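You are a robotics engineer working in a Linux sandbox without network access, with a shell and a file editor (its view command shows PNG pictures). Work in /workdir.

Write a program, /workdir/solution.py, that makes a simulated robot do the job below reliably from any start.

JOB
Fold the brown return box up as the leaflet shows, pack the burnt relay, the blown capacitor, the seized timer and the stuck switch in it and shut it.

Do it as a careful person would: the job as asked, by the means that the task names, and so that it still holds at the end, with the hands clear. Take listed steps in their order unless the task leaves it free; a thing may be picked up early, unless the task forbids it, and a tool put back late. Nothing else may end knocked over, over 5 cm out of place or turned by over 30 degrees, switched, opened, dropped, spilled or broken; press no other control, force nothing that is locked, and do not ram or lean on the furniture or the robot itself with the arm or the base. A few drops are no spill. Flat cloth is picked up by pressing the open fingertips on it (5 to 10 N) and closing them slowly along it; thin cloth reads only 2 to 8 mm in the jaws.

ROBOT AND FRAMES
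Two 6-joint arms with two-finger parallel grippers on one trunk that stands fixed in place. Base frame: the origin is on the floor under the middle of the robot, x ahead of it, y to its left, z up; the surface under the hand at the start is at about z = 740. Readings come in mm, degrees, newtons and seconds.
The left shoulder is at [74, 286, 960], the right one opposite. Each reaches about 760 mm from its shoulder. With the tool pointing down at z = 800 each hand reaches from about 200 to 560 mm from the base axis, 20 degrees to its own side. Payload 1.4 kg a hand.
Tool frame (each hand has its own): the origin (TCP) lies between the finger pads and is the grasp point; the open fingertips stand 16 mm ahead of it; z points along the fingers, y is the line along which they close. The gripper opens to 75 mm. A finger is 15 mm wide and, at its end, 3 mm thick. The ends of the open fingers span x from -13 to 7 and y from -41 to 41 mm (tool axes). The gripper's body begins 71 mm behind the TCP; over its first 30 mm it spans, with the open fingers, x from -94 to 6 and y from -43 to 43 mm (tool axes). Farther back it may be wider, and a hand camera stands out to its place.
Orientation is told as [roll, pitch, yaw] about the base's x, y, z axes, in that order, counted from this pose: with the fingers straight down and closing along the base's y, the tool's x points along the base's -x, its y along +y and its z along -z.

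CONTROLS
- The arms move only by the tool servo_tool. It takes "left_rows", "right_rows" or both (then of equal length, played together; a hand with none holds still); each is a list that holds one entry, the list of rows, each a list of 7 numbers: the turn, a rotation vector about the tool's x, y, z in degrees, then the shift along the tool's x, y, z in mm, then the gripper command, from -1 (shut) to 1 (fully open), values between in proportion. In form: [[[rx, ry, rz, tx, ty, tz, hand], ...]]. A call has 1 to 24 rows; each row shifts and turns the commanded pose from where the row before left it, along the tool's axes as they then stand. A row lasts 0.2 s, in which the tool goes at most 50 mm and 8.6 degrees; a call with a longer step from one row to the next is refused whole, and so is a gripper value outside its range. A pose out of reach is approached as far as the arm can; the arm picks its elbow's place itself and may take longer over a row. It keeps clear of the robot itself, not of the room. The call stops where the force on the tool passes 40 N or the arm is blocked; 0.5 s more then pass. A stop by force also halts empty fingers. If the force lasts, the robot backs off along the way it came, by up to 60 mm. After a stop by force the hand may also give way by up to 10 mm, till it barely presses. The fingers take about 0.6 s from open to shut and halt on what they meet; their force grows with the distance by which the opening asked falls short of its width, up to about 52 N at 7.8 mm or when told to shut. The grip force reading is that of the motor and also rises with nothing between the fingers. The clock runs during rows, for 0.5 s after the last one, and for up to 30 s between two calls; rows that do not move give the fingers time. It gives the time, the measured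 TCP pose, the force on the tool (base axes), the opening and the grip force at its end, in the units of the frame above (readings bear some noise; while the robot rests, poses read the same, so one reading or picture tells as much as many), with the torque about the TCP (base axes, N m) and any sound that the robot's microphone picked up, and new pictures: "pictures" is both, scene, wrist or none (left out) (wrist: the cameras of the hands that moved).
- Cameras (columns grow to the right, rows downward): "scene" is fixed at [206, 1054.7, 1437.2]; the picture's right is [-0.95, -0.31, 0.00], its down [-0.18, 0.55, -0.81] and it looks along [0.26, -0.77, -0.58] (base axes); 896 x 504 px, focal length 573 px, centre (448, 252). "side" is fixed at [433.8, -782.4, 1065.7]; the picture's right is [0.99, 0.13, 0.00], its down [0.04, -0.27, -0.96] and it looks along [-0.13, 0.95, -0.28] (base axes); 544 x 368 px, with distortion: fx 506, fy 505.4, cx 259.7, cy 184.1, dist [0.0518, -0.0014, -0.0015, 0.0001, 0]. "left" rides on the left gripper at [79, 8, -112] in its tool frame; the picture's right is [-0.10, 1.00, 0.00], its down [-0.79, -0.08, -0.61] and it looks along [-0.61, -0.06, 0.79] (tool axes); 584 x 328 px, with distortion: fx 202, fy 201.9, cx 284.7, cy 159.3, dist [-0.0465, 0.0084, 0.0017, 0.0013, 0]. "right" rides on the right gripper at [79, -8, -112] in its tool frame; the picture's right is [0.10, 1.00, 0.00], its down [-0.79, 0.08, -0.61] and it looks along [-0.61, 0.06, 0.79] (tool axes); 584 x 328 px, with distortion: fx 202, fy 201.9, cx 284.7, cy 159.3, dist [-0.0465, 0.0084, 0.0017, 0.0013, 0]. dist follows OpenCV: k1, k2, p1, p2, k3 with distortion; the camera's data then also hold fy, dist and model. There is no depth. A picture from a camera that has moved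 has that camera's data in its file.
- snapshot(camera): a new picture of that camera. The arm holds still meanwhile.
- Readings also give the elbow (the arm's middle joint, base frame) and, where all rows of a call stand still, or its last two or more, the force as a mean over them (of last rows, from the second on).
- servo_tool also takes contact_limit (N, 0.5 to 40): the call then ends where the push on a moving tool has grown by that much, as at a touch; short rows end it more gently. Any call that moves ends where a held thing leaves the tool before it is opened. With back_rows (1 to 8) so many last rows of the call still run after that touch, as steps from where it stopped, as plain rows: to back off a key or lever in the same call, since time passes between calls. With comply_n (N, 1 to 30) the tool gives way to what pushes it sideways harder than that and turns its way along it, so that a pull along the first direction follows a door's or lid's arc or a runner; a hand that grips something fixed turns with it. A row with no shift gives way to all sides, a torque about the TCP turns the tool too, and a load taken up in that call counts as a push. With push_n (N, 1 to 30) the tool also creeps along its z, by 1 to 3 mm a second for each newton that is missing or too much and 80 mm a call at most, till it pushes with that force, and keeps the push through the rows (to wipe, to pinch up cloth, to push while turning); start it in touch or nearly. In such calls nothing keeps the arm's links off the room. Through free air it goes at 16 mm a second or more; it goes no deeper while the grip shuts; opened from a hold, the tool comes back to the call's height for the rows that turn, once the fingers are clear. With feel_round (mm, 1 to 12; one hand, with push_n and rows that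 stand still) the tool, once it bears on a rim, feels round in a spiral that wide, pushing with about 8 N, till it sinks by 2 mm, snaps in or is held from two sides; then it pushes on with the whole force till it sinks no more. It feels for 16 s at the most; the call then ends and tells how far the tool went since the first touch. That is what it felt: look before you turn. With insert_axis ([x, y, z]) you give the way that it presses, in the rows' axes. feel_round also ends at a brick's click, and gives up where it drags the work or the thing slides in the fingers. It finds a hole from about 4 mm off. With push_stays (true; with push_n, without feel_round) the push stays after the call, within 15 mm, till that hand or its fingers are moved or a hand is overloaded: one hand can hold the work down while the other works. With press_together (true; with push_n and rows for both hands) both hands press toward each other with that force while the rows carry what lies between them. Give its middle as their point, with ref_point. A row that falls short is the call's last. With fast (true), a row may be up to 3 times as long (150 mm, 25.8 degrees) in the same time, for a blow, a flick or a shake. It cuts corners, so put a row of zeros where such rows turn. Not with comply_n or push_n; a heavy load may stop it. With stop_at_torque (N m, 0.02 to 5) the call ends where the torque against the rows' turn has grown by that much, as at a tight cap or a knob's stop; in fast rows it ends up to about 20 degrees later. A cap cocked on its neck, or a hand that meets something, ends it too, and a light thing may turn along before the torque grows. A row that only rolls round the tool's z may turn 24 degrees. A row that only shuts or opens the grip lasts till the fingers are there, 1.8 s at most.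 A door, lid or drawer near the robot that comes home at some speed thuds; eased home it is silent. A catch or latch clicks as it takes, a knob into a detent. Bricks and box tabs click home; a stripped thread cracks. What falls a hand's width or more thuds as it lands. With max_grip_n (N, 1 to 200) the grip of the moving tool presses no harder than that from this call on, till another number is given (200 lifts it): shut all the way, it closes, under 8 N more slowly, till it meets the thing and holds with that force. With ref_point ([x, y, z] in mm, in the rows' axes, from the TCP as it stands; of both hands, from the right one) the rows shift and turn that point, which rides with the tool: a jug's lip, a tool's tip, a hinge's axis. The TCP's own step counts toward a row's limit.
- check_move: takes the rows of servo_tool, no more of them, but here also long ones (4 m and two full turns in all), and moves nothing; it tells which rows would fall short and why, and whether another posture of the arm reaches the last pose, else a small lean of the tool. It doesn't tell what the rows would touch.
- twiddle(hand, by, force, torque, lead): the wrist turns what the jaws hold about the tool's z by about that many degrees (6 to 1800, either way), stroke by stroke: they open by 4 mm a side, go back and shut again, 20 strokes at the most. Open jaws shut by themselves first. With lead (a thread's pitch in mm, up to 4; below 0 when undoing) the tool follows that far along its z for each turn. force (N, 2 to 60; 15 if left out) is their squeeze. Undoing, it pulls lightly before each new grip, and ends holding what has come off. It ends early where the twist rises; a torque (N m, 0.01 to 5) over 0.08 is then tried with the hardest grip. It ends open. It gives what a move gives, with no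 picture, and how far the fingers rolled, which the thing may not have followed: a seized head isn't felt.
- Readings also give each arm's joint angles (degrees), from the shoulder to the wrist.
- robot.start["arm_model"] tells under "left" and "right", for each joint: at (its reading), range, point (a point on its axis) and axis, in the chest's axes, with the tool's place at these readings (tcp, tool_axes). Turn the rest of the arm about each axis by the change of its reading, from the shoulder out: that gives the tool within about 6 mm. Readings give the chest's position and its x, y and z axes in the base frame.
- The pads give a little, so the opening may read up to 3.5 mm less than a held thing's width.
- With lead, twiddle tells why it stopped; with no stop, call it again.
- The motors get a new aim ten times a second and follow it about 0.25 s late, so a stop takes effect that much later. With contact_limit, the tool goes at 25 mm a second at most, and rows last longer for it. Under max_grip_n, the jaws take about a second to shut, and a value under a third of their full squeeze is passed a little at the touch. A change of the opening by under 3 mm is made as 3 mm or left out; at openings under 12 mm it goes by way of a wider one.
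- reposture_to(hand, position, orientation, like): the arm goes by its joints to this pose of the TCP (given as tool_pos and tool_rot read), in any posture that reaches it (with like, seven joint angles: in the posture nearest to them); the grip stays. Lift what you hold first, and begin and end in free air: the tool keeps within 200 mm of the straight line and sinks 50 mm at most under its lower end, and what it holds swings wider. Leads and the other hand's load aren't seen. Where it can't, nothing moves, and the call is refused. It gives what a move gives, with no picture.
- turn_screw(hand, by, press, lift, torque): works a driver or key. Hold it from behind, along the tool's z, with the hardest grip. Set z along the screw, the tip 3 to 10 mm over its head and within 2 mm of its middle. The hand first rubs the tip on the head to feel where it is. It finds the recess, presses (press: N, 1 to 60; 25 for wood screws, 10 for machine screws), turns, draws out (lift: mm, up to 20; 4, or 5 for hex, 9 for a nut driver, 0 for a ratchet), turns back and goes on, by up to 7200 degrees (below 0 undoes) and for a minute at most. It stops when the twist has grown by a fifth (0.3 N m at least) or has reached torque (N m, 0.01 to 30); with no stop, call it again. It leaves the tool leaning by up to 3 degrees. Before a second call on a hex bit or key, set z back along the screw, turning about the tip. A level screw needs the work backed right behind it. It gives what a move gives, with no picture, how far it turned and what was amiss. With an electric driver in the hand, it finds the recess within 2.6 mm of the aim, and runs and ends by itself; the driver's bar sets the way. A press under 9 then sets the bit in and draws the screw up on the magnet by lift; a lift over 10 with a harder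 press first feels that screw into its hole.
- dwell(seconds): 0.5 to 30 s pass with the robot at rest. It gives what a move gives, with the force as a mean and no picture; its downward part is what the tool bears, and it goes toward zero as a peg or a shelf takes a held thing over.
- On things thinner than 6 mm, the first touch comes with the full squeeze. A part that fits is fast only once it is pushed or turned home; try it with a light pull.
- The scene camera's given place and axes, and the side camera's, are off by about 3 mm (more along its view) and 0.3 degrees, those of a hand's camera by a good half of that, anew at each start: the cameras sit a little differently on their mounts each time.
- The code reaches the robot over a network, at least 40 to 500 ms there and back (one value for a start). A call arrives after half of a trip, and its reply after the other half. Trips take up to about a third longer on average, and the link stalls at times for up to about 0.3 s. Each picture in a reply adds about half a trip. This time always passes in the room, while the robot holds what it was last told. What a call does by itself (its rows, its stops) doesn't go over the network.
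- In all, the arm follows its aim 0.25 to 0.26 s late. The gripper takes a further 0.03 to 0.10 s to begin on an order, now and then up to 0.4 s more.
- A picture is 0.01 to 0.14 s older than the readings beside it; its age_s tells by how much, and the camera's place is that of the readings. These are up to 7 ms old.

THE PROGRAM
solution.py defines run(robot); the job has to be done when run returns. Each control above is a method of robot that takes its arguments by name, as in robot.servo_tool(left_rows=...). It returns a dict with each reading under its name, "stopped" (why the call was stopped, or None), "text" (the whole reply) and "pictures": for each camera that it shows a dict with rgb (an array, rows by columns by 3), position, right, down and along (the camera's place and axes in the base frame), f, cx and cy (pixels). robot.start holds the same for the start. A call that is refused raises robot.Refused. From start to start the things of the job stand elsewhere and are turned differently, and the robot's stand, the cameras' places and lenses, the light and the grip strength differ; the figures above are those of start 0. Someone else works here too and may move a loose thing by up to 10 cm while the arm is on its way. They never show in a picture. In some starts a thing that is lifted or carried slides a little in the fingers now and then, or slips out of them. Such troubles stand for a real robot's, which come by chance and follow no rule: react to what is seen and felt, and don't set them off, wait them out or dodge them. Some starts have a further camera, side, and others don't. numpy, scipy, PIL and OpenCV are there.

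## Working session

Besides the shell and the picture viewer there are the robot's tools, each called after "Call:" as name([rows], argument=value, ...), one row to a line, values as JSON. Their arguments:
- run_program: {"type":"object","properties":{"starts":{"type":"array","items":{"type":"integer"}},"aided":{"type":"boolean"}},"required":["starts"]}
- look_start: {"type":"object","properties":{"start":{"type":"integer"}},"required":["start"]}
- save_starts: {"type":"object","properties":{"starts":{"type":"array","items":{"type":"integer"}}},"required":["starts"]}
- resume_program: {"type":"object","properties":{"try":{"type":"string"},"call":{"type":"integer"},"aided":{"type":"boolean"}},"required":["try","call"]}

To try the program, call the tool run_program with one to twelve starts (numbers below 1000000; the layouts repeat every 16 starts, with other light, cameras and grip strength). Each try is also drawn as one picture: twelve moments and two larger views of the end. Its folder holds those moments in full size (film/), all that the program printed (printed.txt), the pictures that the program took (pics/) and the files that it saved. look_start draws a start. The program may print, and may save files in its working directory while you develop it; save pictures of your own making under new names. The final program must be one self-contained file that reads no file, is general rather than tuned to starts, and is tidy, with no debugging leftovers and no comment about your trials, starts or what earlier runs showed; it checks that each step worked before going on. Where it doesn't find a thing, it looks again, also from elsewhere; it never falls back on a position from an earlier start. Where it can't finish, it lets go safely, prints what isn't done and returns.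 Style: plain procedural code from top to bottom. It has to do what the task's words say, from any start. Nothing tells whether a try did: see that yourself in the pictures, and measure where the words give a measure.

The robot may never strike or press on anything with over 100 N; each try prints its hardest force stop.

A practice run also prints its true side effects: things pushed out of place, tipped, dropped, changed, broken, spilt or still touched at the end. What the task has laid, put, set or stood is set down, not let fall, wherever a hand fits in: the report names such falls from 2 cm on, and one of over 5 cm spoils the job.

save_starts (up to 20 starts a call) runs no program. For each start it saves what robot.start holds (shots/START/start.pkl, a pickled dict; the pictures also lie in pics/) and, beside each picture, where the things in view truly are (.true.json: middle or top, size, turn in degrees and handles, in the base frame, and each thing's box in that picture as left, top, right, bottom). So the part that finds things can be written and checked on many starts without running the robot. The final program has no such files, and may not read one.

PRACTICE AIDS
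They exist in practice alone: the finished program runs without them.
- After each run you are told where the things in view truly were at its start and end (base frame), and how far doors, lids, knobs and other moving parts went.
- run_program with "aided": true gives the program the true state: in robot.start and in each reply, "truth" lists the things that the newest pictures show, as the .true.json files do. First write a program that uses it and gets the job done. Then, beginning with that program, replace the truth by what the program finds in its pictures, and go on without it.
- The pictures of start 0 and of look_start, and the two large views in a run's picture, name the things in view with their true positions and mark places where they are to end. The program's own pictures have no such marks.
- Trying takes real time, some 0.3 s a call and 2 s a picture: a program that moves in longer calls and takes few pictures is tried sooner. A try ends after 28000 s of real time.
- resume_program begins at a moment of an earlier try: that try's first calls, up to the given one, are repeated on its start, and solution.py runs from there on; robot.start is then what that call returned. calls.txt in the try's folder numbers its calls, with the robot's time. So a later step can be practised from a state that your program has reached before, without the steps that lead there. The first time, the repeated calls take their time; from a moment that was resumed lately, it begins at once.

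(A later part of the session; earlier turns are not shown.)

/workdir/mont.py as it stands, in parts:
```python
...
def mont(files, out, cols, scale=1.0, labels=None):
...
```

```bash
cd /workdir; cat src/fold.py
```

```text
def other(h): return 'left' if h=='right' else 'right'
class Hinge:
    """crease through the point c; 'out' points along the flat panel, 'up' is where it folds to"""
    def __init__(s,c,out,up=UP): s.c,s.out,s.up=np.asarray(c,float),unit(out),unit(up)
    def rad(s,a): return s.out*cs(a)[0]+s.up*cs(a)[1]
    def tan(s,a): return s.rad(a+90)
    def at(s,a,r): return s.c+r*s.rad(a)
    def polar(s,p): d=p-s.c; return np.degrees(np.arctan2(d@s.up,d@s.out)),np.hypot(d@s.up,d@s.out)
def across(h,p,d,lean=0,toward=None):
    """fingers down and closing along d"""
    az=np.degrees(np.arctan2(p[1]+(300 if h=='right' else -300),p[0]-60))
    y=(np.degrees(np.arctan2(d[1],d[0]))-90-az+90)%180-90+az
    return ori(y,lean,-d if toward is None else toward)
def hold(h,p,toward,F=24,lean=28,side=(0,0,0)):
    R=pitched(h,across(h,p,toward,lean,toward),toward,[p+80*UP,p+30*np.asarray(toward)-30*UP])
    return (p+25*UP,R,-1),[(p,),push(h,p,R,-F*UP+np.asarray(side,float))]
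def lift(h,K,L,N=11,T=3.8,top=50,lean=7,name=''):
    R=across(h,K.at(0,L),K.out,lean); ref=gap(h,np.sign(R[:,1]@K.out),75); p=K.at(0,L+10)
    go(**{h:(p+20*UP,R,1),h[0]+'ref':ref},clear=800)
    mv(h,[(p,),push(h,p,R,-3*UP,ref)],ref,step=8); z0=tip(h,ref)[2]; dz=(z0-K.c[2])*UP
    mv(h,[push(h,K.at(0,L+2)+dz,R,-3*K.out-2*UP,ref),push(h,K.at(0,L+2)+dz,R,-N*K.out-2*UP,ref)],ref,step=8,pictures='wrist'); sh('engaged z0=%.1f'%z0,h,ref)
    r=(tip(h,ref)-K.c)@K.out
    path=[push(h,K.at(a,r)+dz,R,-N*np.interp(a,[0,30,50],[1,1,0.7])*K.rad(a)+T*np.interp(a,[0,8,50],[0.3,1,1.4])*K.tan(a),ref) for a in (0,4,8,14,20,30,40,50) if a<=top]
    mv(h,path,ref,step=8,pictures='wrist'); sh('lifted',h,ref); a,r=K.polar(tip(h,ref)-dz); print('   polar',a,r)
    mv(h,[push(h,K.at(b,L+1)+dz,R,-3*K.rad(b),ref) for b in (a,a*0.6)]+[(K.at(a*0.6,L+20)+dz,R),(K.at(a*0.6,L+20)+30*UP,R,-1)],ref,step=12,pictures='wrist'); sh('rest',h,ref)
    return r>L-5 and a>20
def overfold(h,K,L,M=0.3,a0=15,lean=30):
    R=across(h,K.at(0,L),K.out,lean); dn=K.rad(180+90-lean+14)
    def pt(a): return K.at(a,L+3)+12*dn if a<90-lean+14 else K.at(a+5,L-11)
    def F(a): return M*1000/(L-4)*np.interp(a,[10,90,180],[0.5,0.9,1.3])*K.tan(a)-np.interp(a,[0,30,70],[5,5,0])*K.rad(a)
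    p=pt(a0); p[2]=max(p[2],743)
    go(**{h:(p+15*K.out+20*UP,R,-1)},clear=790); mv(h,[(p+15*K.out,),(p,)],step=6)
    mv(h,[push(h,pt(a),R,F(a)) for a in range(a0+5,91,10)],step=8,pictures='wrist'); sh('fold90',h); print('   polar',K.polar(tip(h)))
    mv(h,[push(h,pt(a),R,F(a)) for a in range(100,141,10)],step=8,pictures='wrist'); sh('fold140',h); print('   polar',K.polar(tip(h)))
    mv(h,[push(h,pt(a),R,F(a)) for a in range(150,171,10)],step=8,pictures='wrist'); sh('fold170',h); print('   polar',K.polar(tip(h)))
    mv(h,[push(h,pt(170),R,-20*UP)],step=6,pictures='both'); sh('press',h)
    mv(h,[(K.at(a,L-8),R) for a in (160,140,120,100,80)]+[(K.at(70,L+30),)],step=10,pictures='wrist'); sh('free',h)
def ear(h,s,f,end=185):
    K=Hinge(B(s*91.5,f*78.3,27),f*S.V,-s*S.U); R=ori(S.yaw,10 if f<0 else 5,S.V)
    go(**{h:(K.at(-70,42),R,-1)},clear=815)
    def w(a): return push(h,K.at(min(a,170)-12,42),R,np.interp(a,[-40,0,90,170,200],[0,1.2,2,3,6])*K.tan(min(a,170)))
    mv(h,[w(a) for a in range(-50,91,20)],step=10,pictures='wrist'); sh('ear90',h); print('   polar',K.polar(tip(h)))
    mv(h,[w(a) for a in (110,130,150,170,end)],step=10,pictures='wrist'); sh('ear170',h); print('   polar',K.polar(tip(h)))
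    mv(h,[(K.at(a,42),R) for a in (140,120,100,80,60)]+[(K.at(60,42)+50*UP,)],step=12,pictures='wrist'); sh('free',h)
def carry(h,local,R,o,yaw,via=None):
    """grip a wall at the box point 'local' and slide the box to o, yaw"""
    p=B(*local); go(**{h:(p+35*UP,R,jaw(40))},clear=830); mv(h,[(p,)],step=12); settle(h,p,n=1)
    mv(h,[(ctip(h),None,-1,1)],max_grip_n=20); print('grip',S.r[h+'_opening'],S.r[h+'_finger_force'])
    d=p-S.o; path=[]
    for k in np.linspace(0,1,9)[1:]:
        Q=rot(UP,(yaw-S.yaw)*max(0,(k-0.25)/0.75)); path.append((S.o+(o-S.o)*min(1,k*2)+Q@d+UP,Q@R))
    mv(h,path,step=12,turn=4); settle(h,path[-1][0],n=1)
    mv(h,[(ctip(h),None,jaw(30),1),(ctip(h)+50*UP,)],pictures='scene')
def ear(h,s,f,a0=-25,end=165,r=38):
    K=Hinge(B(s*91.5,f*78.3,30),f*S.V,-s*S.U)
    mid=across(h,K.at(80,r),K.tan(80)); ax=np.cross(K.out,K.up)
    def R(a): return rot(ax,a-80)@mid
    b=a0
    while solve(h,K.at(a0,r),R(b))[1]>0.5 and b<40: b+=5
    print('start',b,'end',solve(h,K.at(end,r),R(end))[1])
    b+=3
    go(**{h:(K.at(a0,r)+35*UP,R(b),jaw(45))},clear=815); mv(h,[(K.at(a0,r),)],step=12)
    mv(h,[(K.at(b,r),None,-1,3)],max_grip_n=25,pictures='wrist'); sh('grip',h)
    def w(a): return push(h,K.at(a,r),R(a),1.0*K.tan(a))
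    mv(h,[w(a) for a in range(b+10,91,15)],step=10,turn=7,pictures='wrist'); sh('ear90',h); print('   polar',K.polar(tip(h)))
    mv(h,[w(a) for a in (105,120,135,150,end)],step=10,turn=7,pictures='wrist'); sh('ear170',h); print('   polar',K.polar(tip(h)))
    mv(h,[(K.at(a,r),R(a)) for a in (140,120,100,85)]+[(K.at(85,r),None,jaw(25),1),(K.at(85,r)+45*UP,)],step=12,turn=8,pictures='wrist'); sh('free',h)
def roll(h,u=0):
    K=Hinge(B(u,-81.7,1.5),-S.V); T=Hinge(B(u,-80,52),-S.V)
    R=across(h,K.c,K.out,30); dn=K.rad(180+74)
    def pt(a): return K.at(a,106)+12*dn if a<45 else K.at(a,np.interp(a,[45,70],[94,86]))
    mv(h,[push(h,pt(a),R,np.interp(a,[10,90],[1.6,3.3])*K.tan(a)-np.interp(a,[0,30,60],[2,2,0])*K.rad(a)) for a in range(20,91,10)],step=10,pictures='wrist'); sh('up',h)
    def w(a,F): return push(h,T.at(a,38),across(h,K.c,K.out,np.interp(a,[100,170],[30,0])),F*T.tan(a))
    mv(h,[w(105,5),w(120,6),w(135,7)],step=8,pictures='wrist'); sh('135',h)
    mv(h,[w(150,7),w(165,7),w(178,7)],step=8,pictures='both'); sh('180',h)
    R=across(h,K.c,K.out); 
    def c(v,z,op,F): return push(h,B(u,-81.7+v,z),R,F,g=jaw(op))
    mv(h,[c(19,55,46,-7*UP)+(4,)],pictures='wrist'); sh('open',h)
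    mv(h,[c(17,40,42,-7*UP)],step=4,pictures='wrist'); sh('down',h)
    mv(h,[c(14,30,32,-6*UP)],step=3,pictures='wrist',max_grip_n=200); sh('down',h)
    mv(h,[c(9,22,22,-5*UP)],step=3,pictures='wrist'); sh('down',h)
    mv(h,[c(5,18,12,-4*UP)],step=3,pictures='wrist'); sh('down',h); print(S.r[h+'_finger_force'])
    mv(h,[c(3,18,5,-4*UP)+(4,)],pictures='wrist'); sh('pinch',h); print(S.r[h+'_finger_force'])
    mv(h,[c(3,20,30,0*UP)+(4,)],pictures='wrist'); sh('let go',h)
    mv(h,[c(3,20,70,0*UP)+(4,),c(3,90,70,0*UP)],pictures='both'); sh('let go',h)
def roll(h,u=0):
    K=Hinge(B(u,-81.7,1.5),-S.V)
    R=across(h,K.c,K.out,50); dn=K.rad(180+54)
    def pt(a): return K.at(a,106)+12*dn if a<45 else K.at(a,np.interp(a,[45,70],[94,86]))
    mv(h,[push(h,pt(a),R,1.8*K.tan(a)-np.interp(a,[0,30,60],[2,2,0])*K.rad(a)) for a in range(20,71,10)],step=10,pictures='wrist'); sh('up',h)
    def c(v,z,op,tilt,fv,fz):
        """outer fingertip at v, z from the crease"""
        Q=across(h,K.c,K.out,tilt); p=B(u,-81.7+v,z)+op/2*(S.V*cs(tilt)[0]+UP*cs(tilt)[1])
        return push(h,p,Q,fv*S.V+fz*UP,g=jaw(op))
    mv(h,[c(-60,40,56,50,1.5,0)+(4,),c(-36,44,56,50,2,0)],step=8,pictures='wrist'); sh('open',h)
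    mv(h,[c(-18,42,56,50,3,-1),c(-3,36,56,50,4,-2)],step=8,pictures='wrist'); sh('backed',h)
    mv(h,[c(-3,36,50,25,4,-4)],step=8,pictures='wrist'); sh('turn',h)
    mv(h,[c(-3,35,44,0,3,-5)],step=8,pictures='wrist'); sh('level',h)
    mv(h,[c(-3,28,44,0,1,-12)],step=4,pictures='wrist',max_grip_n=200); sh('down',h)
    mv(h,[c(-3,20,39,0,0,-15)],step=4,pictures='wrist'); sh('down',h); print(S.r[h+'_finger_force'])
    mv(h,[c(-3,14,31,0,0,-15)],step=4,pictures='wrist'); sh('down',h); print(S.r[h+'_finger_force'])
    mv(h,[c(-3,12,26,0,0,-8)+(3,)],pictures='wrist'); sh('down',h); print(S.r[h+'_finger_force'])
    for op in (22,18,14,9,3):
        mv(h,[c(-3,12,op,0,0,0)+(3,)],pictures='wrist'); sh('pinch',h); print(S.r[h+'_finger_force'])
    mv(h,[c(-12,20,30,0,0,0)+(4,)],pictures='wrist'); sh('let go',h)
    mv(h,[c(-30,20,66,0,0,0)+(4,),c(-30,90,66,0,0,0)],pictures='both'); sh('let go',h)
def lift(h,K,L,N=12,T=3.8,top=40,lean=7):
    R=across(h,K.at(0,L),K.out,lean); ref=gap(h,np.sign(R[:,1]@K.out),75); p=K.at(0,L+12)
    go(**{h:(p+20*UP,R,1),h[0]+'ref':ref},clear=790)
    mv(h,[(p,),push(h,p,R,-3*UP,ref)],ref,step=8); z0=tip(h,ref)[2]; dz=(z0-K.c[2])*UP
    mv(h,[push(h,K.at(0,L+2)+dz,R,-3*K.out-2*UP,ref),push(h,K.at(0,L+2)+dz,R,-N*K.out-2*UP,ref)],ref,step=8); sh('engaged z0=%.1f'%z0,h,ref)
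    r=(tip(h,ref)-K.c)@K.out
    path=[push(h,K.at(a,r)+dz,R,-N*K.rad(a)+T*np.interp(a,[0,8,50],[0.5,1,1.4])*K.tan(a),ref)+(1,) for a in (0,10,20,30,40) if a<=top]
    mv(h,path,ref,pictures='wrist'); sh('lifted',h,ref); a,r1=K.polar(tip(h,ref)-dz); print('   polar',a,r1,r)
    mv(h,[push(h,K.at(b,L+1)+dz,R,-3*K.rad(b),ref) for b in (min(a,45),min(a,45)*0.6)]+[(K.at(min(a,45)*0.6,L+20)+dz,R),(K.at(min(a,45)*0.6,L+20)+30*UP,R)],ref,step=12,pictures='wrist'); sh('rest',h,ref)
    return r1>r-6 and a>25 and a<60
def overfold(h,K,L,peak=150,M=0.3,a0=15,lean=30):
    R=pitched(h,across(h,K.at(0,L),K.out,lean),K.out,[K.at(0,L)+60*UP,K.at(150,L+20)]); dn=K.rad(180+90-lean+14)
    def pt(a): return K.at(a,L+3)+12*dn if a<90-lean+14 else K.at(a+5,L-11)
    def F(a): return M*1000/(L-4)*np.interp(a,[10,90,180],[0.5,0.9,1.3])*K.tan(a)-np.interp(a,[0,30,70],[5,5,0])*K.rad(a)
    p=pt(a0); p[2]=max(p[2],743)
    go(**{h:(p+15*K.out+20*UP,R,-1)},clear=790); mv(h,[(p+15*K.out,),(p,)],step=6)
    mv(h,[push(h,pt(a),R,F(a)) for a in [*range(a0+5,peak-4,10),peak]],step=8,pictures='wrist'); sh('peak',h); print('   polar',K.polar(tip(h)))
    mv(h,[(K.at(a,L-8),R) for a in range(peak-10,int(peak*0.45),-20)]+[(K.at(peak*0.45,L+30),)],step=10,pictures='wrist'); sh('free',h)
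def lift(h,K,L,N=15,lean=7,n=1):
    R=across(h,K.at(0,L),K.out,lean); ref=gap(h,np.sign(R[:,1]@K.out),75); p=K.at(0,L+12)
    R=pitched(h,R,K.out,[p+50*UP,p-50*K.out],ref)
    go(**{h:(p+20*UP,R,1),h[0]+'ref':ref},clear=790)
    mv(h,[(p,),push(h,p,R,-3*UP,ref)],ref,step=8); z0=tip(h,ref)[2]; dz=(z0-K.c[2])*UP
    mv(h,[push(h,K.at(0,L+2)+dz,R,-3*K.out-2*UP,ref),push(h,K.at(0,L+2)+dz,R,-N*K.out-2*UP,ref)],ref,step=8); sh('engaged z0=%.1f'%z0,h,ref)
    r=(tip(h,ref)-K.c)@K.out
    path=[push(h,K.at(a,r)+dz,R,-k*N*K.out+z*UP,ref)+(n,) for a,k,z in ((5,1,2),(15,1,2),(25,0.9,1),(35,0.7,0),(45,0.5,0))]
    mv(h,path,ref,pictures='wrist'); sh('lifted',h,ref); a,r1=K.polar(tip(h,ref)-dz); print('   polar',a,r1,r)
    b=min(a,60)
    mv(h,[push(h,K.at(c,L+1)+dz,R,-3*K.rad(c),ref) for c in (b,b*0.6)]+[(K.at(b*0.6,L+20)+dz,R),(K.at(b*0.6,L+20)+30*UP,R)],ref,step=12,pictures='wrist'); sh('rest',h,ref)
    return r1>r-6 and a>25
def lift(h,K,L,N=12,lean=5,down=16):
    R=across(h,K.at(0,L),K.out,lean); ref=gap(h,np.sign(R[:,1]@K.out),75); p=K.at(0,L+12)
    go(**{h:(p+20*UP,R,1),h[0]+'ref':ref},clear=790)
    mv(h,[(p,),push(h,p,R,-3*UP,ref)],ref,step=8); z0=tip(h,ref)[2]; dz=(z0-K.c[2])*UP; e=K.at(0,L+2)+dz
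    mv(h,[push(h,e,R,-3*K.out-2*UP,ref),push(h,e,R,-N*K.out-2*UP,ref),push(h,e,R,-N*K.out-down*UP,ref),push(h,e,R,-N*K.out-3*UP,ref)],ref,step=10); sh('engaged z0=%.1f'%z0,h,ref)
    r=(tip(h,ref)-K.c)@K.out
    path=[push(h,K.at(a,r)+dz,R,-k*N*K.out+z*UP,ref)+(1,) for a,k,z in ((8,1,3),(20,1,2),(30,0.8,1),(40,0.6,0))]
    mv(h,path,ref,pictures='wrist'); sh('lifted',h,ref); a,r1=K.polar(tip(h,ref)-dz); print('   polar',a,r1,r)
    b=min(a,60)
    mv(h,[push(h,K.at(c,L+1)+dz,R,-3*K.rad(c),ref) for c in (b,b*0.6)]+[(K.at(b*0.6,L+20)+dz,R),(K.at(b*0.6,L+20)+30*UP,R)],ref,step=12,pictures='wrist'); sh('rest',h,ref)
    return r1>r-6 and 22<a<90
def unhold(o,w): mv(o,[(w[0]-15*UP,w[1]),(w[0]+60*UP,w[1])])
def tilt(h,K,L,N=6,lean=16,top=38,op=70,pics=None):
    R=across(h,K.at(0,L),K.out,lean); ref=gap(h,np.sign(R[:,1]@K.out),op); p=K.at(0,L+12)
    go(**{h:(p+20*UP,R,jaw(op)),h[0]+'ref':ref},clear=790)
    mv(h,[(p,),push(h,p,R,-3*UP,ref)],ref,step=8); z0=tip(h,ref)[2]; dz=(z0-K.c[2])*UP; e=K.at(0,L)+dz
    mv(h,[push(h,e,R,-3*K.out-4*UP,ref),push(h,e,R,-N*K.out-4*UP,ref)],ref,step=10); sh('engaged z0=%.1f'%z0,h,ref)
    r=(tip(h,ref)-K.c)@K.out
    def w(a): return push(h,K.at(a,r)+dz,R,-N*K.rad(a)+1.0*K.tan(a),ref)
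    for A in ((0,3,6,10),(15,20,25),(30,34,top)):
        mv(h,[w(a) for a in A],ref,step=12,pictures=pics); sh('lifted',h,ref); a,r1=K.polar(tip(h,ref)-dz); print('   polar %.1f %.1f %.1f'%(a,r1,r))
        if r1<r-15: break
    b=A[-1]
    mv(h,[push(h,K.at(c,r)+dz,R,-0.6*N*K.rad(c),ref) for c in np.linspace(b,3,6)]+[(K.at(2,L+20)+dz,R),(K.at(2,L+20)+30*UP,R)],ref,step=15,pictures=pics); sh('rest',h,ref)
    return r1>r-15
def kink(h,s,peak=35):
    """grip a side wall and rock the tray about the back crease, the lid resting on the table"""
    p=B(s*91.5,20,28); c=B(0,81.5,0); R=rot(S.U,peak/2)@across(h,p,S.U)
    go(**{h:(p-40*R[:,2],R,jaw(40))},clear=830); mv(h,[(p,)],step=12); settle(h,p,n=1)
    mv(h,[(ctip(h),None,-1,1)],max_grip_n=45); print('grip',S.r[h+'_opening'],S.r[h+'_finger_force'])
    e=ctip(h)-p
    def w(a): Q=rot(S.U,-a); return (c+Q@(p-c)+e,Q@R)
    mv(h,[w(a) for a in np.linspace(0,peak,5)[1:]],step=12,turn=5,pictures='both'); sh('kinked',h)
    mv(h,[w(a) for a in np.linspace(peak,0,5)[1:]],step=12,turn=5)
    mv(h,[(ctip(h),None,jaw(30),1),(ctip(h)-50*R[:,2],)],pictures='scene'); sh('rest',h)
def flapfold(h,K,L,holdat,peak=175,M=0.3,name=''):
    o=other(h)
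    def RR(lean): return across(h,K.at(0,L),K.out,lean)
    P=pitched(h,RR(30),K.out,[K.at(0,L+30)+30*UP,K.at(170,L+20)])@RR(30).T
    R=P@RR(50)
    w,path=hold(o,holdat,K.out,side=3*K.out); w=(w[0]+30*UP,)+w[1:]
    go(**{h:(K.at(0,L+25)+20*UP,R,-1),o:w},clear=830)
    mv(h,[(K.at(0,L+25)+3*UP,),(K.at(0,L-11)+3*UP,)],step=8,pictures='wrist'); sh('under',h)
    mv(o,path,step=10,pictures='both'); sh('held',o)
    def lean(a): return np.interp(a,[20,70],[50,30])
    def pt(a):
        l=lean(a); return K.at(a,L+3)+12*K.rad(284-l) if a<104-l else K.at(a+5*(a<165),L-11)
    def F(a): return M*1000/(L-4)*np.interp(a,[10,90,180],[0.5,0.9,1.3])*K.tan(a)-np.interp(a,[0,30,70],[4,4,0])*K.rad(a)
    mv(h,[push(h,pt(a),P@RR(lean(a)),F(a)) for a in range(20,91,10)],step=8,pictures='wrist'); sh('90',h); print('   polar',K.polar(tip(h)))
    R=P@RR(30)
    mv(h,[push(h,pt(a),R,F(a)) for a in [*range(100,peak-4,10),peak]],step=8,pictures='wrist'); sh('peak',h); print('   polar',K.polar(tip(h)))
    if peak>165: mv(h,[push(h,pt(170),R,-20*UP)],step=6,pictures='both'); sh('press',h)
    mv(h,[(K.at(a,L-8),R) for a in range(peak-10,int(peak*0.45),-20)]+[(K.at(peak*0.45,L+30),),(K.at(peak*0.45,L+30)+50*UP,)],step=10,pictures='wrist'); sh('free',h)
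    unhold(o,w)
def force(h): return np.array(S.r[h+'_force'],float)
def track(h,path,ref=TIP,Fmax=18,pictures=None,log=None):
    """follow (point, orientation) pairs, each command keeping the lead that the load needs"""
    for k,(p,R) in enumerate(path):
        lead=ctip(h,ref)-tip(h,ref); D=S.cmd[h][1]@pose(S.r,h)[1].T
        if np.linalg.norm(force(h))>Fmax: lead*=0.8
        mv(h,[(p+lead,D@R)],ref,step=20,turn=8,pictures=pictures if k==len(path)-1 else None)
        if log: print('     ',log(tip(h,ref)),force(h),ang())
def flapfold(h,K,L,holdat,peak=175,a0=0):
    o=other(h); r=L-13
    def RR(lean): return across(h,K.at(0,L),K.out,lean)
    P=pitched(h,RR(30),K.out,[K.at(0,L+30)+30*UP,K.at(170,L+20)])@RR(30).T
    def lean(a): return np.interp(a,[20,70],[50,30])
    def pt(a):
        l=lean(a); return K.at(a,L+3)+13*K.rad(284-l) if a<104-l else K.at(a,r)-3*K.tan(a)
    w,path=hold(o,holdat,K.out,side=3*K.out); w=(w[0]+30*UP,)+w[1:]
    if a0:
        go(**{h:(pt(a0)+15*K.out+30*UP,P@RR(lean(a0)),-1),o:w},clear=830); mv(h,[(pt(a0)+15*K.out,)],step=10)
    else:
        go(**{h:(K.at(0,L+25)+20*UP,P@RR(50),-1),o:w},clear=830)
        mv(h,[(K.at(0,L+25)+3*UP,),(K.at(0,L-11)+3*UP,)],step=8,pictures='wrist'); sh('under',h)
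    mv(o,path,step=10); sh('held',o)
    def path(A): return [(pt(a),P@RR(lean(a))) for a in A]
    log=lambda p:np.array(K.polar(p))
    track(h,path(range(max(a0,20),101,13)),pictures='wrist',log=log)
    track(h,path([*range(110,peak-6,13),peak]),pictures='wrist',log=log); R=P@RR(30)
    if peak>165: mv(h,[push(h,K.at(170,r),R,-22*UP)],step=6,pictures='wrist'); sh('press',h)
    mv(h,[(K.at(a,L-10),R) for a in range(peak-10,int(peak*0.45),-20)]+[(K.at(peak*0.45,L+30),),(K.at(peak*0.45,L+30)+50*UP,)],step=10,pictures='wrist'); sh('free',h)
    unhold(o,w)
def flapfold(h,K,L,holdat,peak=170,a0=0,r=26):
    o=other(h)
    def RR(lean): return across(h,K.at(0,L),K.out,lean)
    P=pitched(h,RR(30),K.out,[K.at(0,L+30)+30*UP,K.at(170,L+20)])@RR(30).T
    def lean(a): return np.interp(a,[20,70],[50,30])
    def pt(a):
        l=lean(a); return K.at(a,L+3)+(L+3-r)*K.rad(284-l) if a<104-l else K.at(a,r)-3*K.tan(a)
    w,path=hold(o,holdat,K.out,side=3*K.out); w=(w[0]+30*UP,)+w[1:]; R=P@RR(50)
    go(**{h:(K.at(0,L+25)+20*UP,R,-1),o:w},clear=830)
    mv(h,[push(h,K.at(0,L+20),R,-3*UP)],step=8); sh('down',h)
    mv(h,[push(h,K.at(0,r-4),R,-3*UP-2*K.out)],step=8,pictures='wrist'); sh('under',h)
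    mv(o,path,step=10); sh('held',o)
    def path(A): return [(pt(a),P@RR(lean(a))) for a in A]
    log=lambda p:np.array(K.polar(p))
    track(h,path(range(45,101,15)),pictures='wrist'); sh('90',h)
    track(h,path([*range(110,peak-6,15),peak]),pictures='wrist'); R=P@RR(30); sh('peak',h)
    if peak>165: mv(h,[push(h,K.at(170,r),R,-22*UP)],step=6,pictures='wrist'); sh('press',h)
    mv(h,[(K.at(a,L-10),R) for a in range(peak-10,int(peak*0.45),-20)]+[(K.at(peak*0.45,L+30),),(K.at(peak*0.45,L+30)+50*UP,)],step=10,pictures='wrist'); sh('free',h)
    unhold(o,w)
def lidpt(u,a,r,off=0):
    """point of the lid, r from its crease, with back wall and lid turned by a in all"""
    b=min(a,90); c=B(u,81.5,1.5)+49*(S.V*cs(b)[0]+UP*cs(b)[1])
    return c+r*(S.V*cs(a)[0]+UP*cs(a)[1])+off*(S.V*cs(a-90)[0]+UP*cs(a-90)[1])
def shut():
    h='right'; g=B(-91.5,-40,33); Rg=rot(S.U,35)@across('left',g,S.U)
    R=pitched(h,across(h,B(87,220),S.U,50),S.U,[B(120,220,40)]); R1=across(h,B(87,80),S.U,50); R2=across(h,B(87,0),S.U,20)
    go(left=(g-40*Rg[:,2],Rg,jaw(40)),right=(B(115,220,25),R,-1),clear=840); mv('left',[(g,)],step=12); settle('left',g,n=1)
    mv('left',[(ctip('left'),None,-1,1)],max_grip_n=30); print('grip',S.r['left_opening'])
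    mv(h,[push(h,B(110,220,1),R,-3*UP),push(h,B(62,220,1),R,-3*UP-2*S.U)],step=8,pictures='both'); sh('under',h)
    mv(h,[(lidpt(55,a,90+a/3,10),R if a<40 else R1) for a in range(15,91,15)],step=15,pictures='both'); sh('90',h)
    mv(h,[(lidpt(50,a,120,6),R1) for a in (105,120,135)],step=15,pictures='both'); sh('135',h)
    mv('left',[(ctip('left'),None,jaw(25),1),(ctip('left')-70*Rg[:,2],),(ctip('left')-70*Rg[:,2]-80*S.U,)],step=15); sh('left off',h)
    for a,u in ((150,35),(160,20),(170,5),(180,0)):
        mv(h,[(lidpt(u,a,125,2),R2)],step=8,pictures='both'); sh(str(a),h)
    for F in (8,18):
        mv(h,[push(h,lidpt(0,180,135,2),R2,-F*UP)],step=6,pictures='both'); sh('press',h)
    for z in (2,12,30,80): mv(h,[(lidpt(0,180,135,z),R2)],step=6,pictures='scene'); sh('off',h)
def kink(h,s,peak=35,lean0=None):
    p=B(s*91.5,20,28); c=B(0,81.5,0); R=rot(S.U,lean0 or peak/2)@across(h,p,S.U)
    go(**{h:(p-40*R[:,2],R,jaw(40))},clear=830); mv(h,[(p,)],step=12); settle(h,p,n=1)
    mv(h,[(ctip(h),None,-1,1)],max_grip_n=45); print('grip',S.r[h+'_opening'],S.r[h+'_finger_force'])
    e=ctip(h)-p
    def w(a): Q=rot(S.U,-a); return (c+Q@(p-c)+e,Q@R)
    mv(h,[w(a) for a in np.linspace(0,peak,5)[1:]],step=20,turn=8,pictures='wrist'); sh('kinked',h)
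    mv(h,[w(a) for a in np.linspace(peak,0,5)[1:]],step=20,turn=8)
    mv(h,[(ctip(h),None,jaw(30),1),(ctip(h)-50*R[:,2],)],pictures='scene'); sh('rest',h)
def flapfold(h,find,L,holdat,peak=170,r=26):
    o=other(h); K=find()
    def RR(lean): return across(h,K.at(0,L),K.out,lean)
    P=pitched(h,RR(30),K.out,[K.at(0,L+30)+30*UP,K.at(170,L+20)])@RR(30).T
    def lean(a): return np.interp(a,[20,70],[50,30])
    def pt(a):
        l=lean(a); return K.at(a,L+1)+(L+1-r)*np.interp(a,[15,45],[0.7,1])*K.rad(284-l) if a<104-l else K.at(a,r)-3*K.tan(a)
    w,hp=hold(o,holdat,K.out,F=14,lean=26); w=(w[0]+20*UP,)+w[1:]; R=P@RR(50)
    go(**{h:(K.at(0,L+25)+20*UP,R,-1),o:w},clear=830)
    track(h,[(K.at(0,L+10)+3*UP,R),(K.at(0,L-10)+2*UP,R)]); sh('under',h)
    track(o,[(holdat+z*UP,w[1]) for z in (20,6,-2)])
    mv(o,hp[1:],step=12,pictures="wrist"); sh("held",o); K=find()
    def path(A): return [(pt(a),P@RR(lean(a))) for a in A]
    T=4
    for k in range(18):
        a,d=K.polar(tip(h))
        if a>peak-12 or d>L+3: break
        a1=min(a+(22 if a>20 else 16),peak-5); d1=d+np.clip(r-d,-3,3); N=np.interp(a,[0,30,50,80],[1.5,1.5,4,1])*(d>r)
        mv(h,[push(h,K.at(a1,d1),P@RR(np.interp(a1,[30,70],[50,30])),T*K.tan(a1)-N*K.rad(a1))],step=20,turn=8)
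        a,d=K.polar(tip(h)); T=np.clip(-force(h)@K.tan(a),0,9); print('   a=%.0f d=%.1f T=%.1f N=%.1f'%(a,d,T,force(h)@K.rad(a)),ang()[-22:])
    R=P@RR(30)
    mv(h,[push(h,K.at(168,min(d,r+4)),R,-11*UP)],step=14,turn=8,pictures='wrist'); sh('peak',h)
    mv(h,[(K.at(a,L-10),R) for a in (160,140,120,100,80)]+[(K.at(76,L+30),),(K.at(76,L+30)+40*UP,)],step=20)
    mv(o,[(holdat-6*UP,w[1]),(holdat+90*UP,w[1])],step=25)
def shut():
    h='right'; g=B(-91.5,-40,33); Rg=rot(S.U,35)@across('left',g,S.U)
    R=pitched(h,across(h,B(87,220),S.U,50),S.U,[B(125,220,40),lidpt(55,45,110),lidpt(55,90,130)]); R2=across(h,B(87,0),S.U,20)
    go(left=(g-40*Rg[:,2],Rg,jaw(40)),right=(B(115,220,25),R,-1),clear=860); mv('left',[(g,)],step=12); settle('left',g,n=1)
    mv('left',[(ctip('left'),None,-1,1)],max_grip_n=30); print('grip',S.r['left_opening'])
    c=ctip('left'); mv('left',[(c+45*UP,)],step=15)
    track(h,[(B(90,220,8),R),(B(58,220,6),R)],pictures='scene'); sh('under',h); mv('left',[(c,)],step=15)
    mv(h,[(lidpt(55,a,90+a/3,14),R) for a in range(30,91,15)],step=15,pictures='both'); sh('90',h)
    mv(h,[(lidpt(50,a,120,6),R) for a in (105,120,135)],step=15,pictures='both'); sh('135',h)
    mv('left',[(ctip('left'),None,jaw(25),1),(ctip('left')-70*Rg[:,2],),(ctip('left')-70*Rg[:,2]-80*S.U,)],step=15); sh('left off',h)
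    for a,u in ((150,35),(160,20),(170,5),(180,0)):
        track(h,[(lidpt(u,a,125,2),R2)],pictures='scene'); sh(str(a),h)
    for F in (8,18):
        mv(h,[push(h,lidpt(0,180,135,2),R2,-F*UP)],step=10,pictures='scene'); sh('press',h)
    for z in (2,12,30,80): mv(h,[(lidpt(0,180,135,z),R2)],step=10,pictures='scene'); sh('off',h)
def pin(h,at,toward,F=14,lean=26,above=25):
    w,hp=hold(h,at,toward,F=F,lean=lean); go(**{h:(at+above*UP,w[1],-1)},clear=830)
    track(h,[(at+8*UP,w[1]),(at-2*UP,w[1])]); mv(h,hp[1:],step=12); return w
def unpin(h,at,w,up=70): mv(h,[(at-5*UP,w[1]),(at+up*UP,w[1])],step=25)
def pinchear(h,s):
    R=across(h,B(s*70,60),S.U); c=lambda u,v,z=25:B(s*u,v,z)
    go(**{h:(c(81,104,60),R,jaw(50))},clear=830); mv(h,[(c(81,104),),(c(81,56),)],step=12,pictures='wrist'); sh('pushed',h)
    mv(h,[(c(89,46),None,-1,5),(c(89,46),None,-1,3)],max_grip_n=30,pictures='wrist'); sh('pinched',h)
    mv(h,[(c(81,54),None,jaw(50),3),(c(81,98),),(c(81,98,70),)],step=15,pictures='wrist'); sh('free',h)
def kink(h,s,peak=55,lean0=30,F=9):
    p=B(s*91.5,35,28); c=B(0,81.5,0); R=rot(S.U,lean0)@across(h,p,S.U)
    go(**{h:(p-40*R[:,2],R,jaw(40))},clear=830); mv(h,[(p,)],step=15); settle(h,p,n=1)
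    mv(h,[(ctip(h),None,-1,1)],max_grip_n=50); print('grip',S.r[h+'_opening'],S.r[h+'_finger_force'])
    def w(a,F): Q=rot(S.U,-a); return push(h,c+Q@(p-c),Q@R,-F*UP)
    mv(h,[w(a,F*min(1,a/14)) for a in np.linspace(0,peak,5)[1:]],step=20,turn=8,pictures='scene'); sh('kinked',h)
    mv(h,[w(a,0) for a in np.linspace(peak,0,4)[1:]],step=20,turn=8)
    mv(h,[(ctip(h),None,jaw(30),1),(ctip(h)-50*R[:,2],)],pictures='scene'); sh('rest',h)
def lp(b,l,r,off=3):
    c=B(0,81.5,1.5)+49*(S.V*cs(b)[0]+UP*cs(b)[1]); a=b+l
    return c+r*(S.V*cs(a)[0]+UP*cs(a)[1])+off*(S.V*cs(a-90)[0]+UP*cs(a-90)[1])
def now(n): return S.T[n]['now'] if n in S.T else 20
def shut():
    h='left'; at=B(0,-35,3); w=pin('right',at,S.V,lean=30); frame()
    b,l=now('back wall'),now('lid'); R=across(h,B(0,200),S.V,50)
    e=lp(b,l,153,0); go(left=(e+30*S.V+5*UP,R,-1),clear=860); mv(h,[(e+15*S.V-22*UP,),(e-22*S.V-28*UP,)],step=15,pictures='scene'); sh('under',h)
    mv(h,[(lp(b+(90-b)*k,l,120,12-9*k),) for k in (0.2,0.4,0.6,0.8,1)],step=20,pictures='scene'); sh('up',h)
    mv(h,[(lp(90,l,120,25),),(lp(90,0,25,25),),(lp(90,0,20,3),),(lp(90,0,20,-18),)],step=20,pictures='scene'); sh('wall',h)
    mv(h,[(lp(90,0,60,70),)],step=20); unpin('right',at,w,90); snap(); sh('rest',h); frame()
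    R1=across('right',B(0,-90),S.U,35,S.V); print(R1)
    go(right=(B(0,-100,32),R1,1),clear=830); track('right',[(B(0,-92,32),R1)])
    b,l=now('back wall'),now('lid')
    mv(h,[(lp(b,l,55,15),)]+[(lp(b+(90-b)*k,l,55,0)-12*k*S.V,) for k in (0.3,0.6,1)],step=12,pictures='scene'); sh('90',h); sh('stop','right')
    for l in (25,45,60,72,82,90):
        mv(h,[push(h,lp(90,l,55,2),R,-3.5*S.V-2.5*cs(l)[1]*UP)],step=10,pictures='scene'); sh(str(l),h)
    mv(h,[push(h,lp(90,90,55,2),R,-5*S.V-12*UP)],step=10,pictures='scene'); sh('press',h)
    R1=across('right',B(0,-90),S.V,25,S.V); at=B(0,-55,53)
    mv(h,[push(h,lp(90,90,55,2),R,-3.5*S.V-10*UP)],step=10); mv('right',[(B(0,-120,40),),(B(0,-120,90),)]); w=pin('right',at,S.V,F=20,lean=20); snap(); sh('press2','right')
    mv(h,[(lp(90,90,55,0),R),(lp(90,90,40,70),R)],step=15,pictures='scene'); sh('left off',h)
    for z in (0,12,60): mv('right',[(at+z*UP,w[1])],step=12,pictures='scene'); sh('off','right')
```

```bash
cd /workdir; for f in e2 e4 e5 e7 e9 e10; do echo "=== $f"; cat src/$f.py; done; cat cam.py mont.py mock.py
```

```text
=== e2
def run(robot):
    init(robot)
    go(left=(HOME['left'],ori(0)),pictures='scene')
    spots=[(300,-450),(380,-450),(460,-450),(300,-370)]
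    for n,s in zip(NAMES,spots):
        t=S.T[n]; p=np.array([*t['centre'][:2],745.]); az=np.degrees(np.arctan2(p[1]+300,p[0]-60))
        y=(t['yaw']-az+90)%180-90+az
        R=ori(y); go(right=(p+40*UP,R,jaw(t['size'][1]+20)),clear=810); settle('right',p+40*UP)
        mv('right',[(ctip('right')-40*UP,)],step=15); mv('right',[(ctip('right'),None,-1,1)],max_grip_n=15)
        print(n,S.r['right_opening'],S.r['right_finger_force'],tip('right'))
        q=np.array([*s,746.]); go(right=(q+20*UP,ori(-30)),clear=800); mv('right',[(q,)],step=8)
        mv('right',[(q,None,jaw(t['size'][1]+20),1)]); mv('right',[(q+60*UP,)])
    go(right=(HOME['right'],ori(0)),pictures='scene'); frame()
    R=ori(S.yaw)
    go(left=(B(0,0,20),R,1)); mv('left',[(B(0,0,3),),push('left',B(0,0,3),R,-4*UP)],step=8,pictures='scene',max_grip_n=200); sh('pressed','left')
    mv('left',[push('left',B(0,50,3),R,-4*UP+2*S.V)],step=10,pictures='scene'); sh('slid','left')
    mv('left',[push('left',B(50,50,3),R,-4*UP+2*S.U)],step=10,pictures='scene'); sh('slid','left')
    R=ori(S.yaw+20)
    mv('left',[push('left',B(50,50,3),R,-4*UP)],step=10,turn=3,pictures='scene'); sh('turned','left')
    R=ori(S.yaw)
    mv('left',[push('left',B(50,50,3),R,-1.5*UP)],step=10,turn=3,pictures='scene'); sh('turned','left')
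    mv('left',[push('left',B(100,100,3),R,-1.5*UP)],step=10,turn=3,pictures='scene'); sh('slid','left')
    mv('left',[(B(100,100,60),)],pictures='both'); sh('up','left')
=== e4
def run(robot):
    init(robot); snap(); frame(); R=ori(S.yaw)
    go(left=(B(-160,50,20),R,-1),right=(B(160,50,20),R,-1),clear=800)
    move(left=[(B(-160,50,-10),),(B(-160,50,-10),None,None,2),(B(-120,50,-10),)],right=[(B(160,50,-10),),(B(160,50,-10),None,None,2),(B(120,50,-10),)],step=8); sh('a','left'); sh('a')
    R=ori(0)
    move(left=[((430+50+12,110,730),R)],right=[((430+50+12,-130,730),R)],step=8); sh('a','left'); sh('a')
    move(left=[((480,160,745),),((400,200,850),)],right=[((480,-160,745),),((400,-200,850),)],step=15,pictures='scene'); sh('a','left'); sh('a')
    for h,s in (('right',1),('left',-1)):
        frame(); print(S.o,S.yaw)
        K=Hinge(B(s*91.5,-20,1.5),s*S.U); o=other(h)
        w,path=hold(o,B(-s*30,10,3),s*S.U,side=4*s*S.U); go(**{o:w},clear=820); mv(o,path,step=10)
        for k in range(3):
            if lift(h,K,49): break
        overfold(h,K,49)
        mv(o,[(B(-s*30,10,10),),(B(-s*30,10,100),)],pictures='scene'); sh('done',o)
=== e5
def run(robot):
    init(robot); snap(); frame()
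    g=B(-91.5,40,26); Rg=across('left',g,S.U)
    K=Hinge(B(0,-81.7,1.5),-S.V); R=across('right',K.c,K.out,50)
    go(left=(g+35*UP,Rg,jaw(40)),right=(K.at(0,130)+15*UP,R,-1),clear=830); mv('left',[(g,)],step=12)
    mv('left',[(g,None,-1,1)],max_grip_n=25); mv('left',[(g+40*UP,)],step=10,pictures='both'); sh('raised','left')
    mv('right',[(K.at(0,130)+3*UP,),(K.at(0,92)+3*UP,)],step=8,pictures='wrist'); sh('under')
    mv('left',[(g,)],step=10); mv('left',[(g,None,jaw(30),1),(g+50*UP,)],pictures='both'); sh('lowered'); frame()
    p=B(0,25,3); R=ori(S.yaw-90,30,-S.V); go(left=(p+25*UP,R,-1),clear=820); mv('left',[(p,),push('left',p,R,-20*UP-3*S.V)],step=10,pictures='both'); sh('held')
    roll('right')
    mv('left',[(p,),(p+70*UP,)],pictures='scene'); sh('done')
=== e7
def fine(t):
    T={SH.get(x['name'][17:]):x.get('now') for x in S.r.get('truth',[])}
    b=[x for x in S.r.get('truth',[]) if x['name']=='brown return box']
    print(S.robot._n,t,[T.get(k) for k in ('FW','WT','IW')],S.r['right_opening'],S.r['right_finger_force'],'z%.1f'%(tip('right')[2]-740),S.r['right_force'],[(x['centre'],x['tilt']) for x in b])
def run(robot):
    init(robot); snap(); frame(); h='right'
    print([t for t in S.r['truth'] if 'inner' in t['name'] or 'top' in t['name']])
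    R=across(h,S.o,S.U); p=B(0,-76,54)
    go(right=(p+15*UP,R,jaw(40)),clear=830); settle(h,p+15*UP); e=ctip(h)-tip(h); e[2]=0
    mv(h,[(p+e,)],step=6,pictures='wrist'); sh('touch')
    for F in (15,25,36):
        mv(h,[push(h,p+e,R,-F*UP)],step=4,pictures='wrist'); fine(F)
    mv(h,[(p,),(p+40*UP,)],pictures='both'); fine('free')
    R=across(h,S.o,S.V,35,-S.V); go(right=(B(0,-40,40),R,-1),pictures='wrist')
=== e9
def run(robot):
    init(robot); snap(); frame()
    for h,s in (('right',1),('left',-1)):
        o=other(h); K=Hinge(B(-s*91.5,40,1.5),s*S.U)
        w,path=hold(o,B(-s*118,40,3),s*S.U,F=20,lean=35,side=3*s*S.U); go(**{o:w},clear=820); mv(o,path,step=10); sh('hold',o)
        tilt(h,K,232,pics='both')
        unhold(o,w); snap(); sh('done',o); frame()
=== e10
def run(robot):
    init(robot); snap(); frame(); sh('start')
    go(right=(B(100,60,120),ori(0),-1))
    at=B(-45,-10,3); w=pin('left',at,S.U,F=10); pinchear('right',1); unpin('left',at,w)
    go(left=((330,300,880),ori(0),-1)); snap(); frame()
    carry('right',(91.5,20,28),across('right',B(91.5,20,28),S.U),np.array([380,-170,740.]),90); frame(); print(S.o,S.yaw)
    kink('right',-1); frame()
    shut()
import numpy as np, cv2, json, pickle
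def project(c,P):
    P=np.asarray(P,float)-np.asarray(c['position'])
    z=P@np.asarray(c['along']); x=P@np.asarray(c['right'])/z; y=P@np.asarray(c['down'])/z
    if 'dist' in c and c['dist'] is not None:
        k1,k2,p1,p2,k3=c['dist']; r2=x*x+y*y; g=1+k1*r2+k2*r2*r2+k3*r2**3
        x,y=x*g+2*p1*x*y+p2*(r2+2*x*x), y*g+p1*(r2+2*y*y)+2*p2*x*y
    u=c['f']*x+c['cx']; v=c.get('fy',c['f'])*y+c['cy']
    return np.stack([np.where(z>1,u,-1e4),np.where(z>1,v,-1e4)],-1)
def plan(c,o,ex,ey,xr,yr,s=1.0,img=None):
    xs=np.arange(xr[0],xr[1],s); ys=np.arange(yr[1],yr[0],-s)
    X,Y=np.meshgrid(xs,ys)
    P=np.asarray(o,float)+X[...,None]*np.asarray(ex)+Y[...,None]*np.asarray(ey)
    uv=project(c,P).astype(np.float32)
    return cv2.remap(c['rgb'] if img is None else img,uv[...,0]-0.5,uv[...,1]-0.5,cv2.INTER_CUBIC)
def load(i):
    d=pickle.load(open(f'shots/{i}/start.pkl','rb')); T={}
    for c in d['pictures']:
        for t in json.load(open(f'shots/{i}/pics/000_{c}.true.json'))['things']: T[t['name']]=t
    return d,T
import sys, cv2, numpy as np
def mont(files, out, cols, scale=1.0, labels=None):
    ims=[cv2.imread(f) if isinstance(f,str) else f for f in files]
    ims=[cv2.resize(i,None,fx=scale,fy=scale,interpolation=cv2.INTER_AREA if scale<1 else cv2.INTER_CUBIC) for i in ims]
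    h=max(i.shape[0] for i in ims); w=max(i.shape[1] for i in ims)
    rows=(len(ims)+cols-1)//cols
    M=np.zeros((rows*h,cols*w,3),np.uint8)
    for k,i in enumerate(ims):
        r,c=divmod(k,cols); M[r*h:r*h+i.shape[0],c*w:c*w+i.shape[1]]=i
        t=labels[k] if labels else (files[k].split('/')[-1] if isinstance(files[k],str) else str(k))
        cv2.putText(M,str(t),(c*w+4,r*h+16),cv2.FONT_HERSHEY_SIMPLEX,0.5,(0,255,255),1,cv2.LINE_AA)
    cv2.imwrite(out,M)
if __name__=='__main__':
    mont(sys.argv[4:],sys.argv[1],int(sys.argv[2]),float(sys.argv[3]))
import sys, numpy as np, importlib.util
from scipy.spatial.transform import Rotation as Rot
spec=importlib.util.spec_from_file_location('sol','solution.py'); M=importlib.util.module_from_spec(spec); spec.loader.exec_module(M)
class Mock:
    def __init__(s,box):
        s._n=0; s.t=0; s.box=list(box); s.q={h:np.array([0,20,90,70,90,0.]) for h in M.H}; s.P={h:M.fk(h,s.q[h])[:2] for h in M.H}; s.g={h:-1 for h in M.H}; s.start=s.reply()
    def reply(s):
        r={'time_s':round(s.t,1),'stopped':None,'text':'time_s','pictures':{}}
        for h in M.H:
            p,R=s.P[h]; r[h+'_tool_pos']=p; r[h+'_tool_rot']=Rot.from_matrix(R@M.R0.T).as_euler('xyz',degrees=True); r[h+'_force']=[0,0,0]; r[h+'_opening']=(s.g[h]+1)*37.5; r[h+'_finger_force']=0
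            r[h+'_joint angles']=np.insert(s.q[h],2,0)
        r['truth']=[{'name':'brown return box','centre':[s.box[0],s.box[1],741],'yaw':s.box[2],'tilt':0}]
        return r
    def snapshot(s,camera): s._n+=1; return s.reply()
    def servo_tool(s,**a):
        s._n+=1
        for h in M.H:
            bad=[]
            for row in a.get(h+'_rows',[[]])[0]:
                p,R=s.P[h]; s.P[h]=(p+R@np.array(row[3:6]),R@Rot.from_rotvec(np.radians(row[:3])).as_matrix()); s.g[h]=row[6]
                q,e=M.ik(h,*s.P[h],s.q[h]); s.q[h]=q
                w=s.P[h][0]-225*s.P[h][1][:,2]
                if e>1 or q[2]<35: bad.append((round(e),q.round()))
            if bad: print('   MOCK',s._n,h,len(bad),max(bad,key=lambda b:b[0]))
        s.t+=0.6+0.2*len(a.get('left_rows',a.get('right_rows'))[0]); return s.reply()
if __name__=='__main__':
    r=Mock([float(x) for x in sys.argv[1:4]]); c=M.carry
    def carry(h,l,R,o,yaw): c(h,l,R,o,yaw); r.box=[o[0],o[1],yaw-90]; M.snap()
    M.carry=carry; M.sh=lambda *a,**k:None; M.run(r); print('time',r.t,'calls',r._n)
```

View /workdir/start0/pics/000_scene.png

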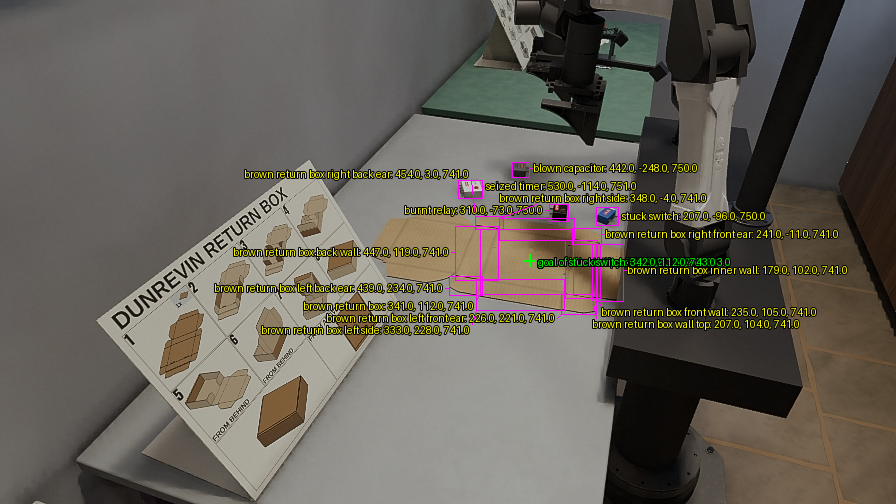

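```bash
cd /workdir; for r in runs/*; do echo -n "$r:$(ls $r/pics 2>/dev/null | grep -c png) "; done; echo; ls runs/046_start8 runs/046_start8/pics | head -40; cat runs/046_start8/pics/$(ls runs/046_start8/pics | grep json | head -1) | head -c 1500
```

```text
runs/002_start0:17 runs/003_start4:36 runs/004_start4:28 runs/005_start4:24 runs/006_start4:24 runs/007_start4:25 runs/008_start4:29 runs/009_start4:29 runs/010_start4:45 runs/011_start8:14 runs/012_start8:9 runs/013_start8:31 runs/014_start8:22 runs/015_start8:20 runs/016_start8:22 runs/017_start8:10 runs/018_start8:23 runs/019_start8:22 runs/020_start8:27 runs/021_start8:8 runs/022_start8:4 runs/023_start8:18 runs/024_start8:22 runs/025_start8:11 runs/026_start8:20 runs/027_start8:10 runs/028_start8:14 runs/029_start8:2 runs/030_start8:12 runs/031_start8:12 runs/032_start8:21 runs/033_start8:11 runs/034_start8:7 runs/035_start8:19 runs/036_start8:15 runs/037_start8:23 runs/038_start8:37 runs/039_start8:12 runs/040_start8:6 runs/041_start24:8 runs/041_start40:8 runs/041_start56:8 runs/041_start8:8 runs/042_start8:6 runs/043_start8:8 runs/044_start8:12 runs/045_start8:24 runs/046_start8:26 
runs/046_start8:
calls.txt
film
film.png
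pics
printed.txt
solution.py

runs/046_start8/pics:
436_scene.json
436_scene.png
437_scene.json
437_scene.png
444_right.json
444_right.png
445_right.json
445_right.png
446_right.json
446_right.png
449_scene.json
449_scene.png
457_scene.json
457_scene.png
462_scene.json
462_scene.png
464_scene.json
464_scene.png
470_scene.json
470_scene.png
471_scene.json
471_scene.png
472_scene.json
472_scene.png
475_scene.json
475_scene.png
478_scene.json
478_scene.png
479_scene.json
479_scene.png
480_scene.json
{"position": [-48.4, 949.9, 1441.3], "right": [-0.8623, -0.5064, 0.0], "down": [-0.2972, 0.5061, -0.8097], "along": [0.41, -0.6982, -0.5869], "f": 636.5, "cx": 448.0, "cy": 252.0, "age_s": 0.061}
```

```bash
cd /workdir; ls runs/045_start8/pics runs/020_start8/pics runs/013_start8/pics | grep -v json | tr '\n' ' '; python3 - <<'E'
from mont import mont
import glob
fs=[]
for r,ks in (('013_start8',(2,12,22)),('020_start8',(1,10,20)),('045_start8',(1,8,16)),('038_start8',(1,12,30))):
    a=sorted([f for f in glob.glob(f'runs/{r}/pics/*.png') if 'left' in f or 'right' in f])
    fs+=[a[min(k,len(a)-1)] for k in ks]
mont(fs,'v/a.png',3,1.0,[f[5:8]+f.split('/')[-1] for f in fs])
E
```

```text
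runs/013_start8/pics: 077_left.png 077_right.png 077_scene.png 078_scene.png 083_scene.png 090_right.png 091_right.png 096_right.png 098_right.png 103_right.png 104_right.png 108_right.png 109_right.png 110_right.png 111_right.png 111_scene.png 112_right.png 113_scene.png 120_left.png 121_left.png 126_left.png 127_left.png 131_left.png 133_left.png 136_left.png 137_left.png 139_left.png 140_left.png 140_scene.png 141_left.png 142_scene.png  runs/020_start8/pics: 194_scene.png 195_scene.png 199_left.png 199_scene.png 200_right.png 202_left.png 202_scene.png 204_left.png 204_scene.png 205_right.png 206_right.png 207_right.png 208_right.png 209_right.png 210_right.png 211_right.png 212_right.png 213_right.png 214_right.png 216_right.png 217_right.png 218_right.png 219_right.png 220_right.png 221_right.png 221_scene.png 222_scene.png  runs/045_start8/pics: 375_scene.png 376_scene.png 383_left.png 402_right.png 405_scene.png 412_right.png 431_left.png 434_scene.png 442_scene.png 449_scene.png 451_right.png 451_scene.png 452_right.png 452_scene.png 454_scene.png 455_scene.png 456_scene.png 457_scene.png 458_scene.png 459_scene.png 460_scene.png 461_scene.png 462_scene.png 463_scene.png 
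```

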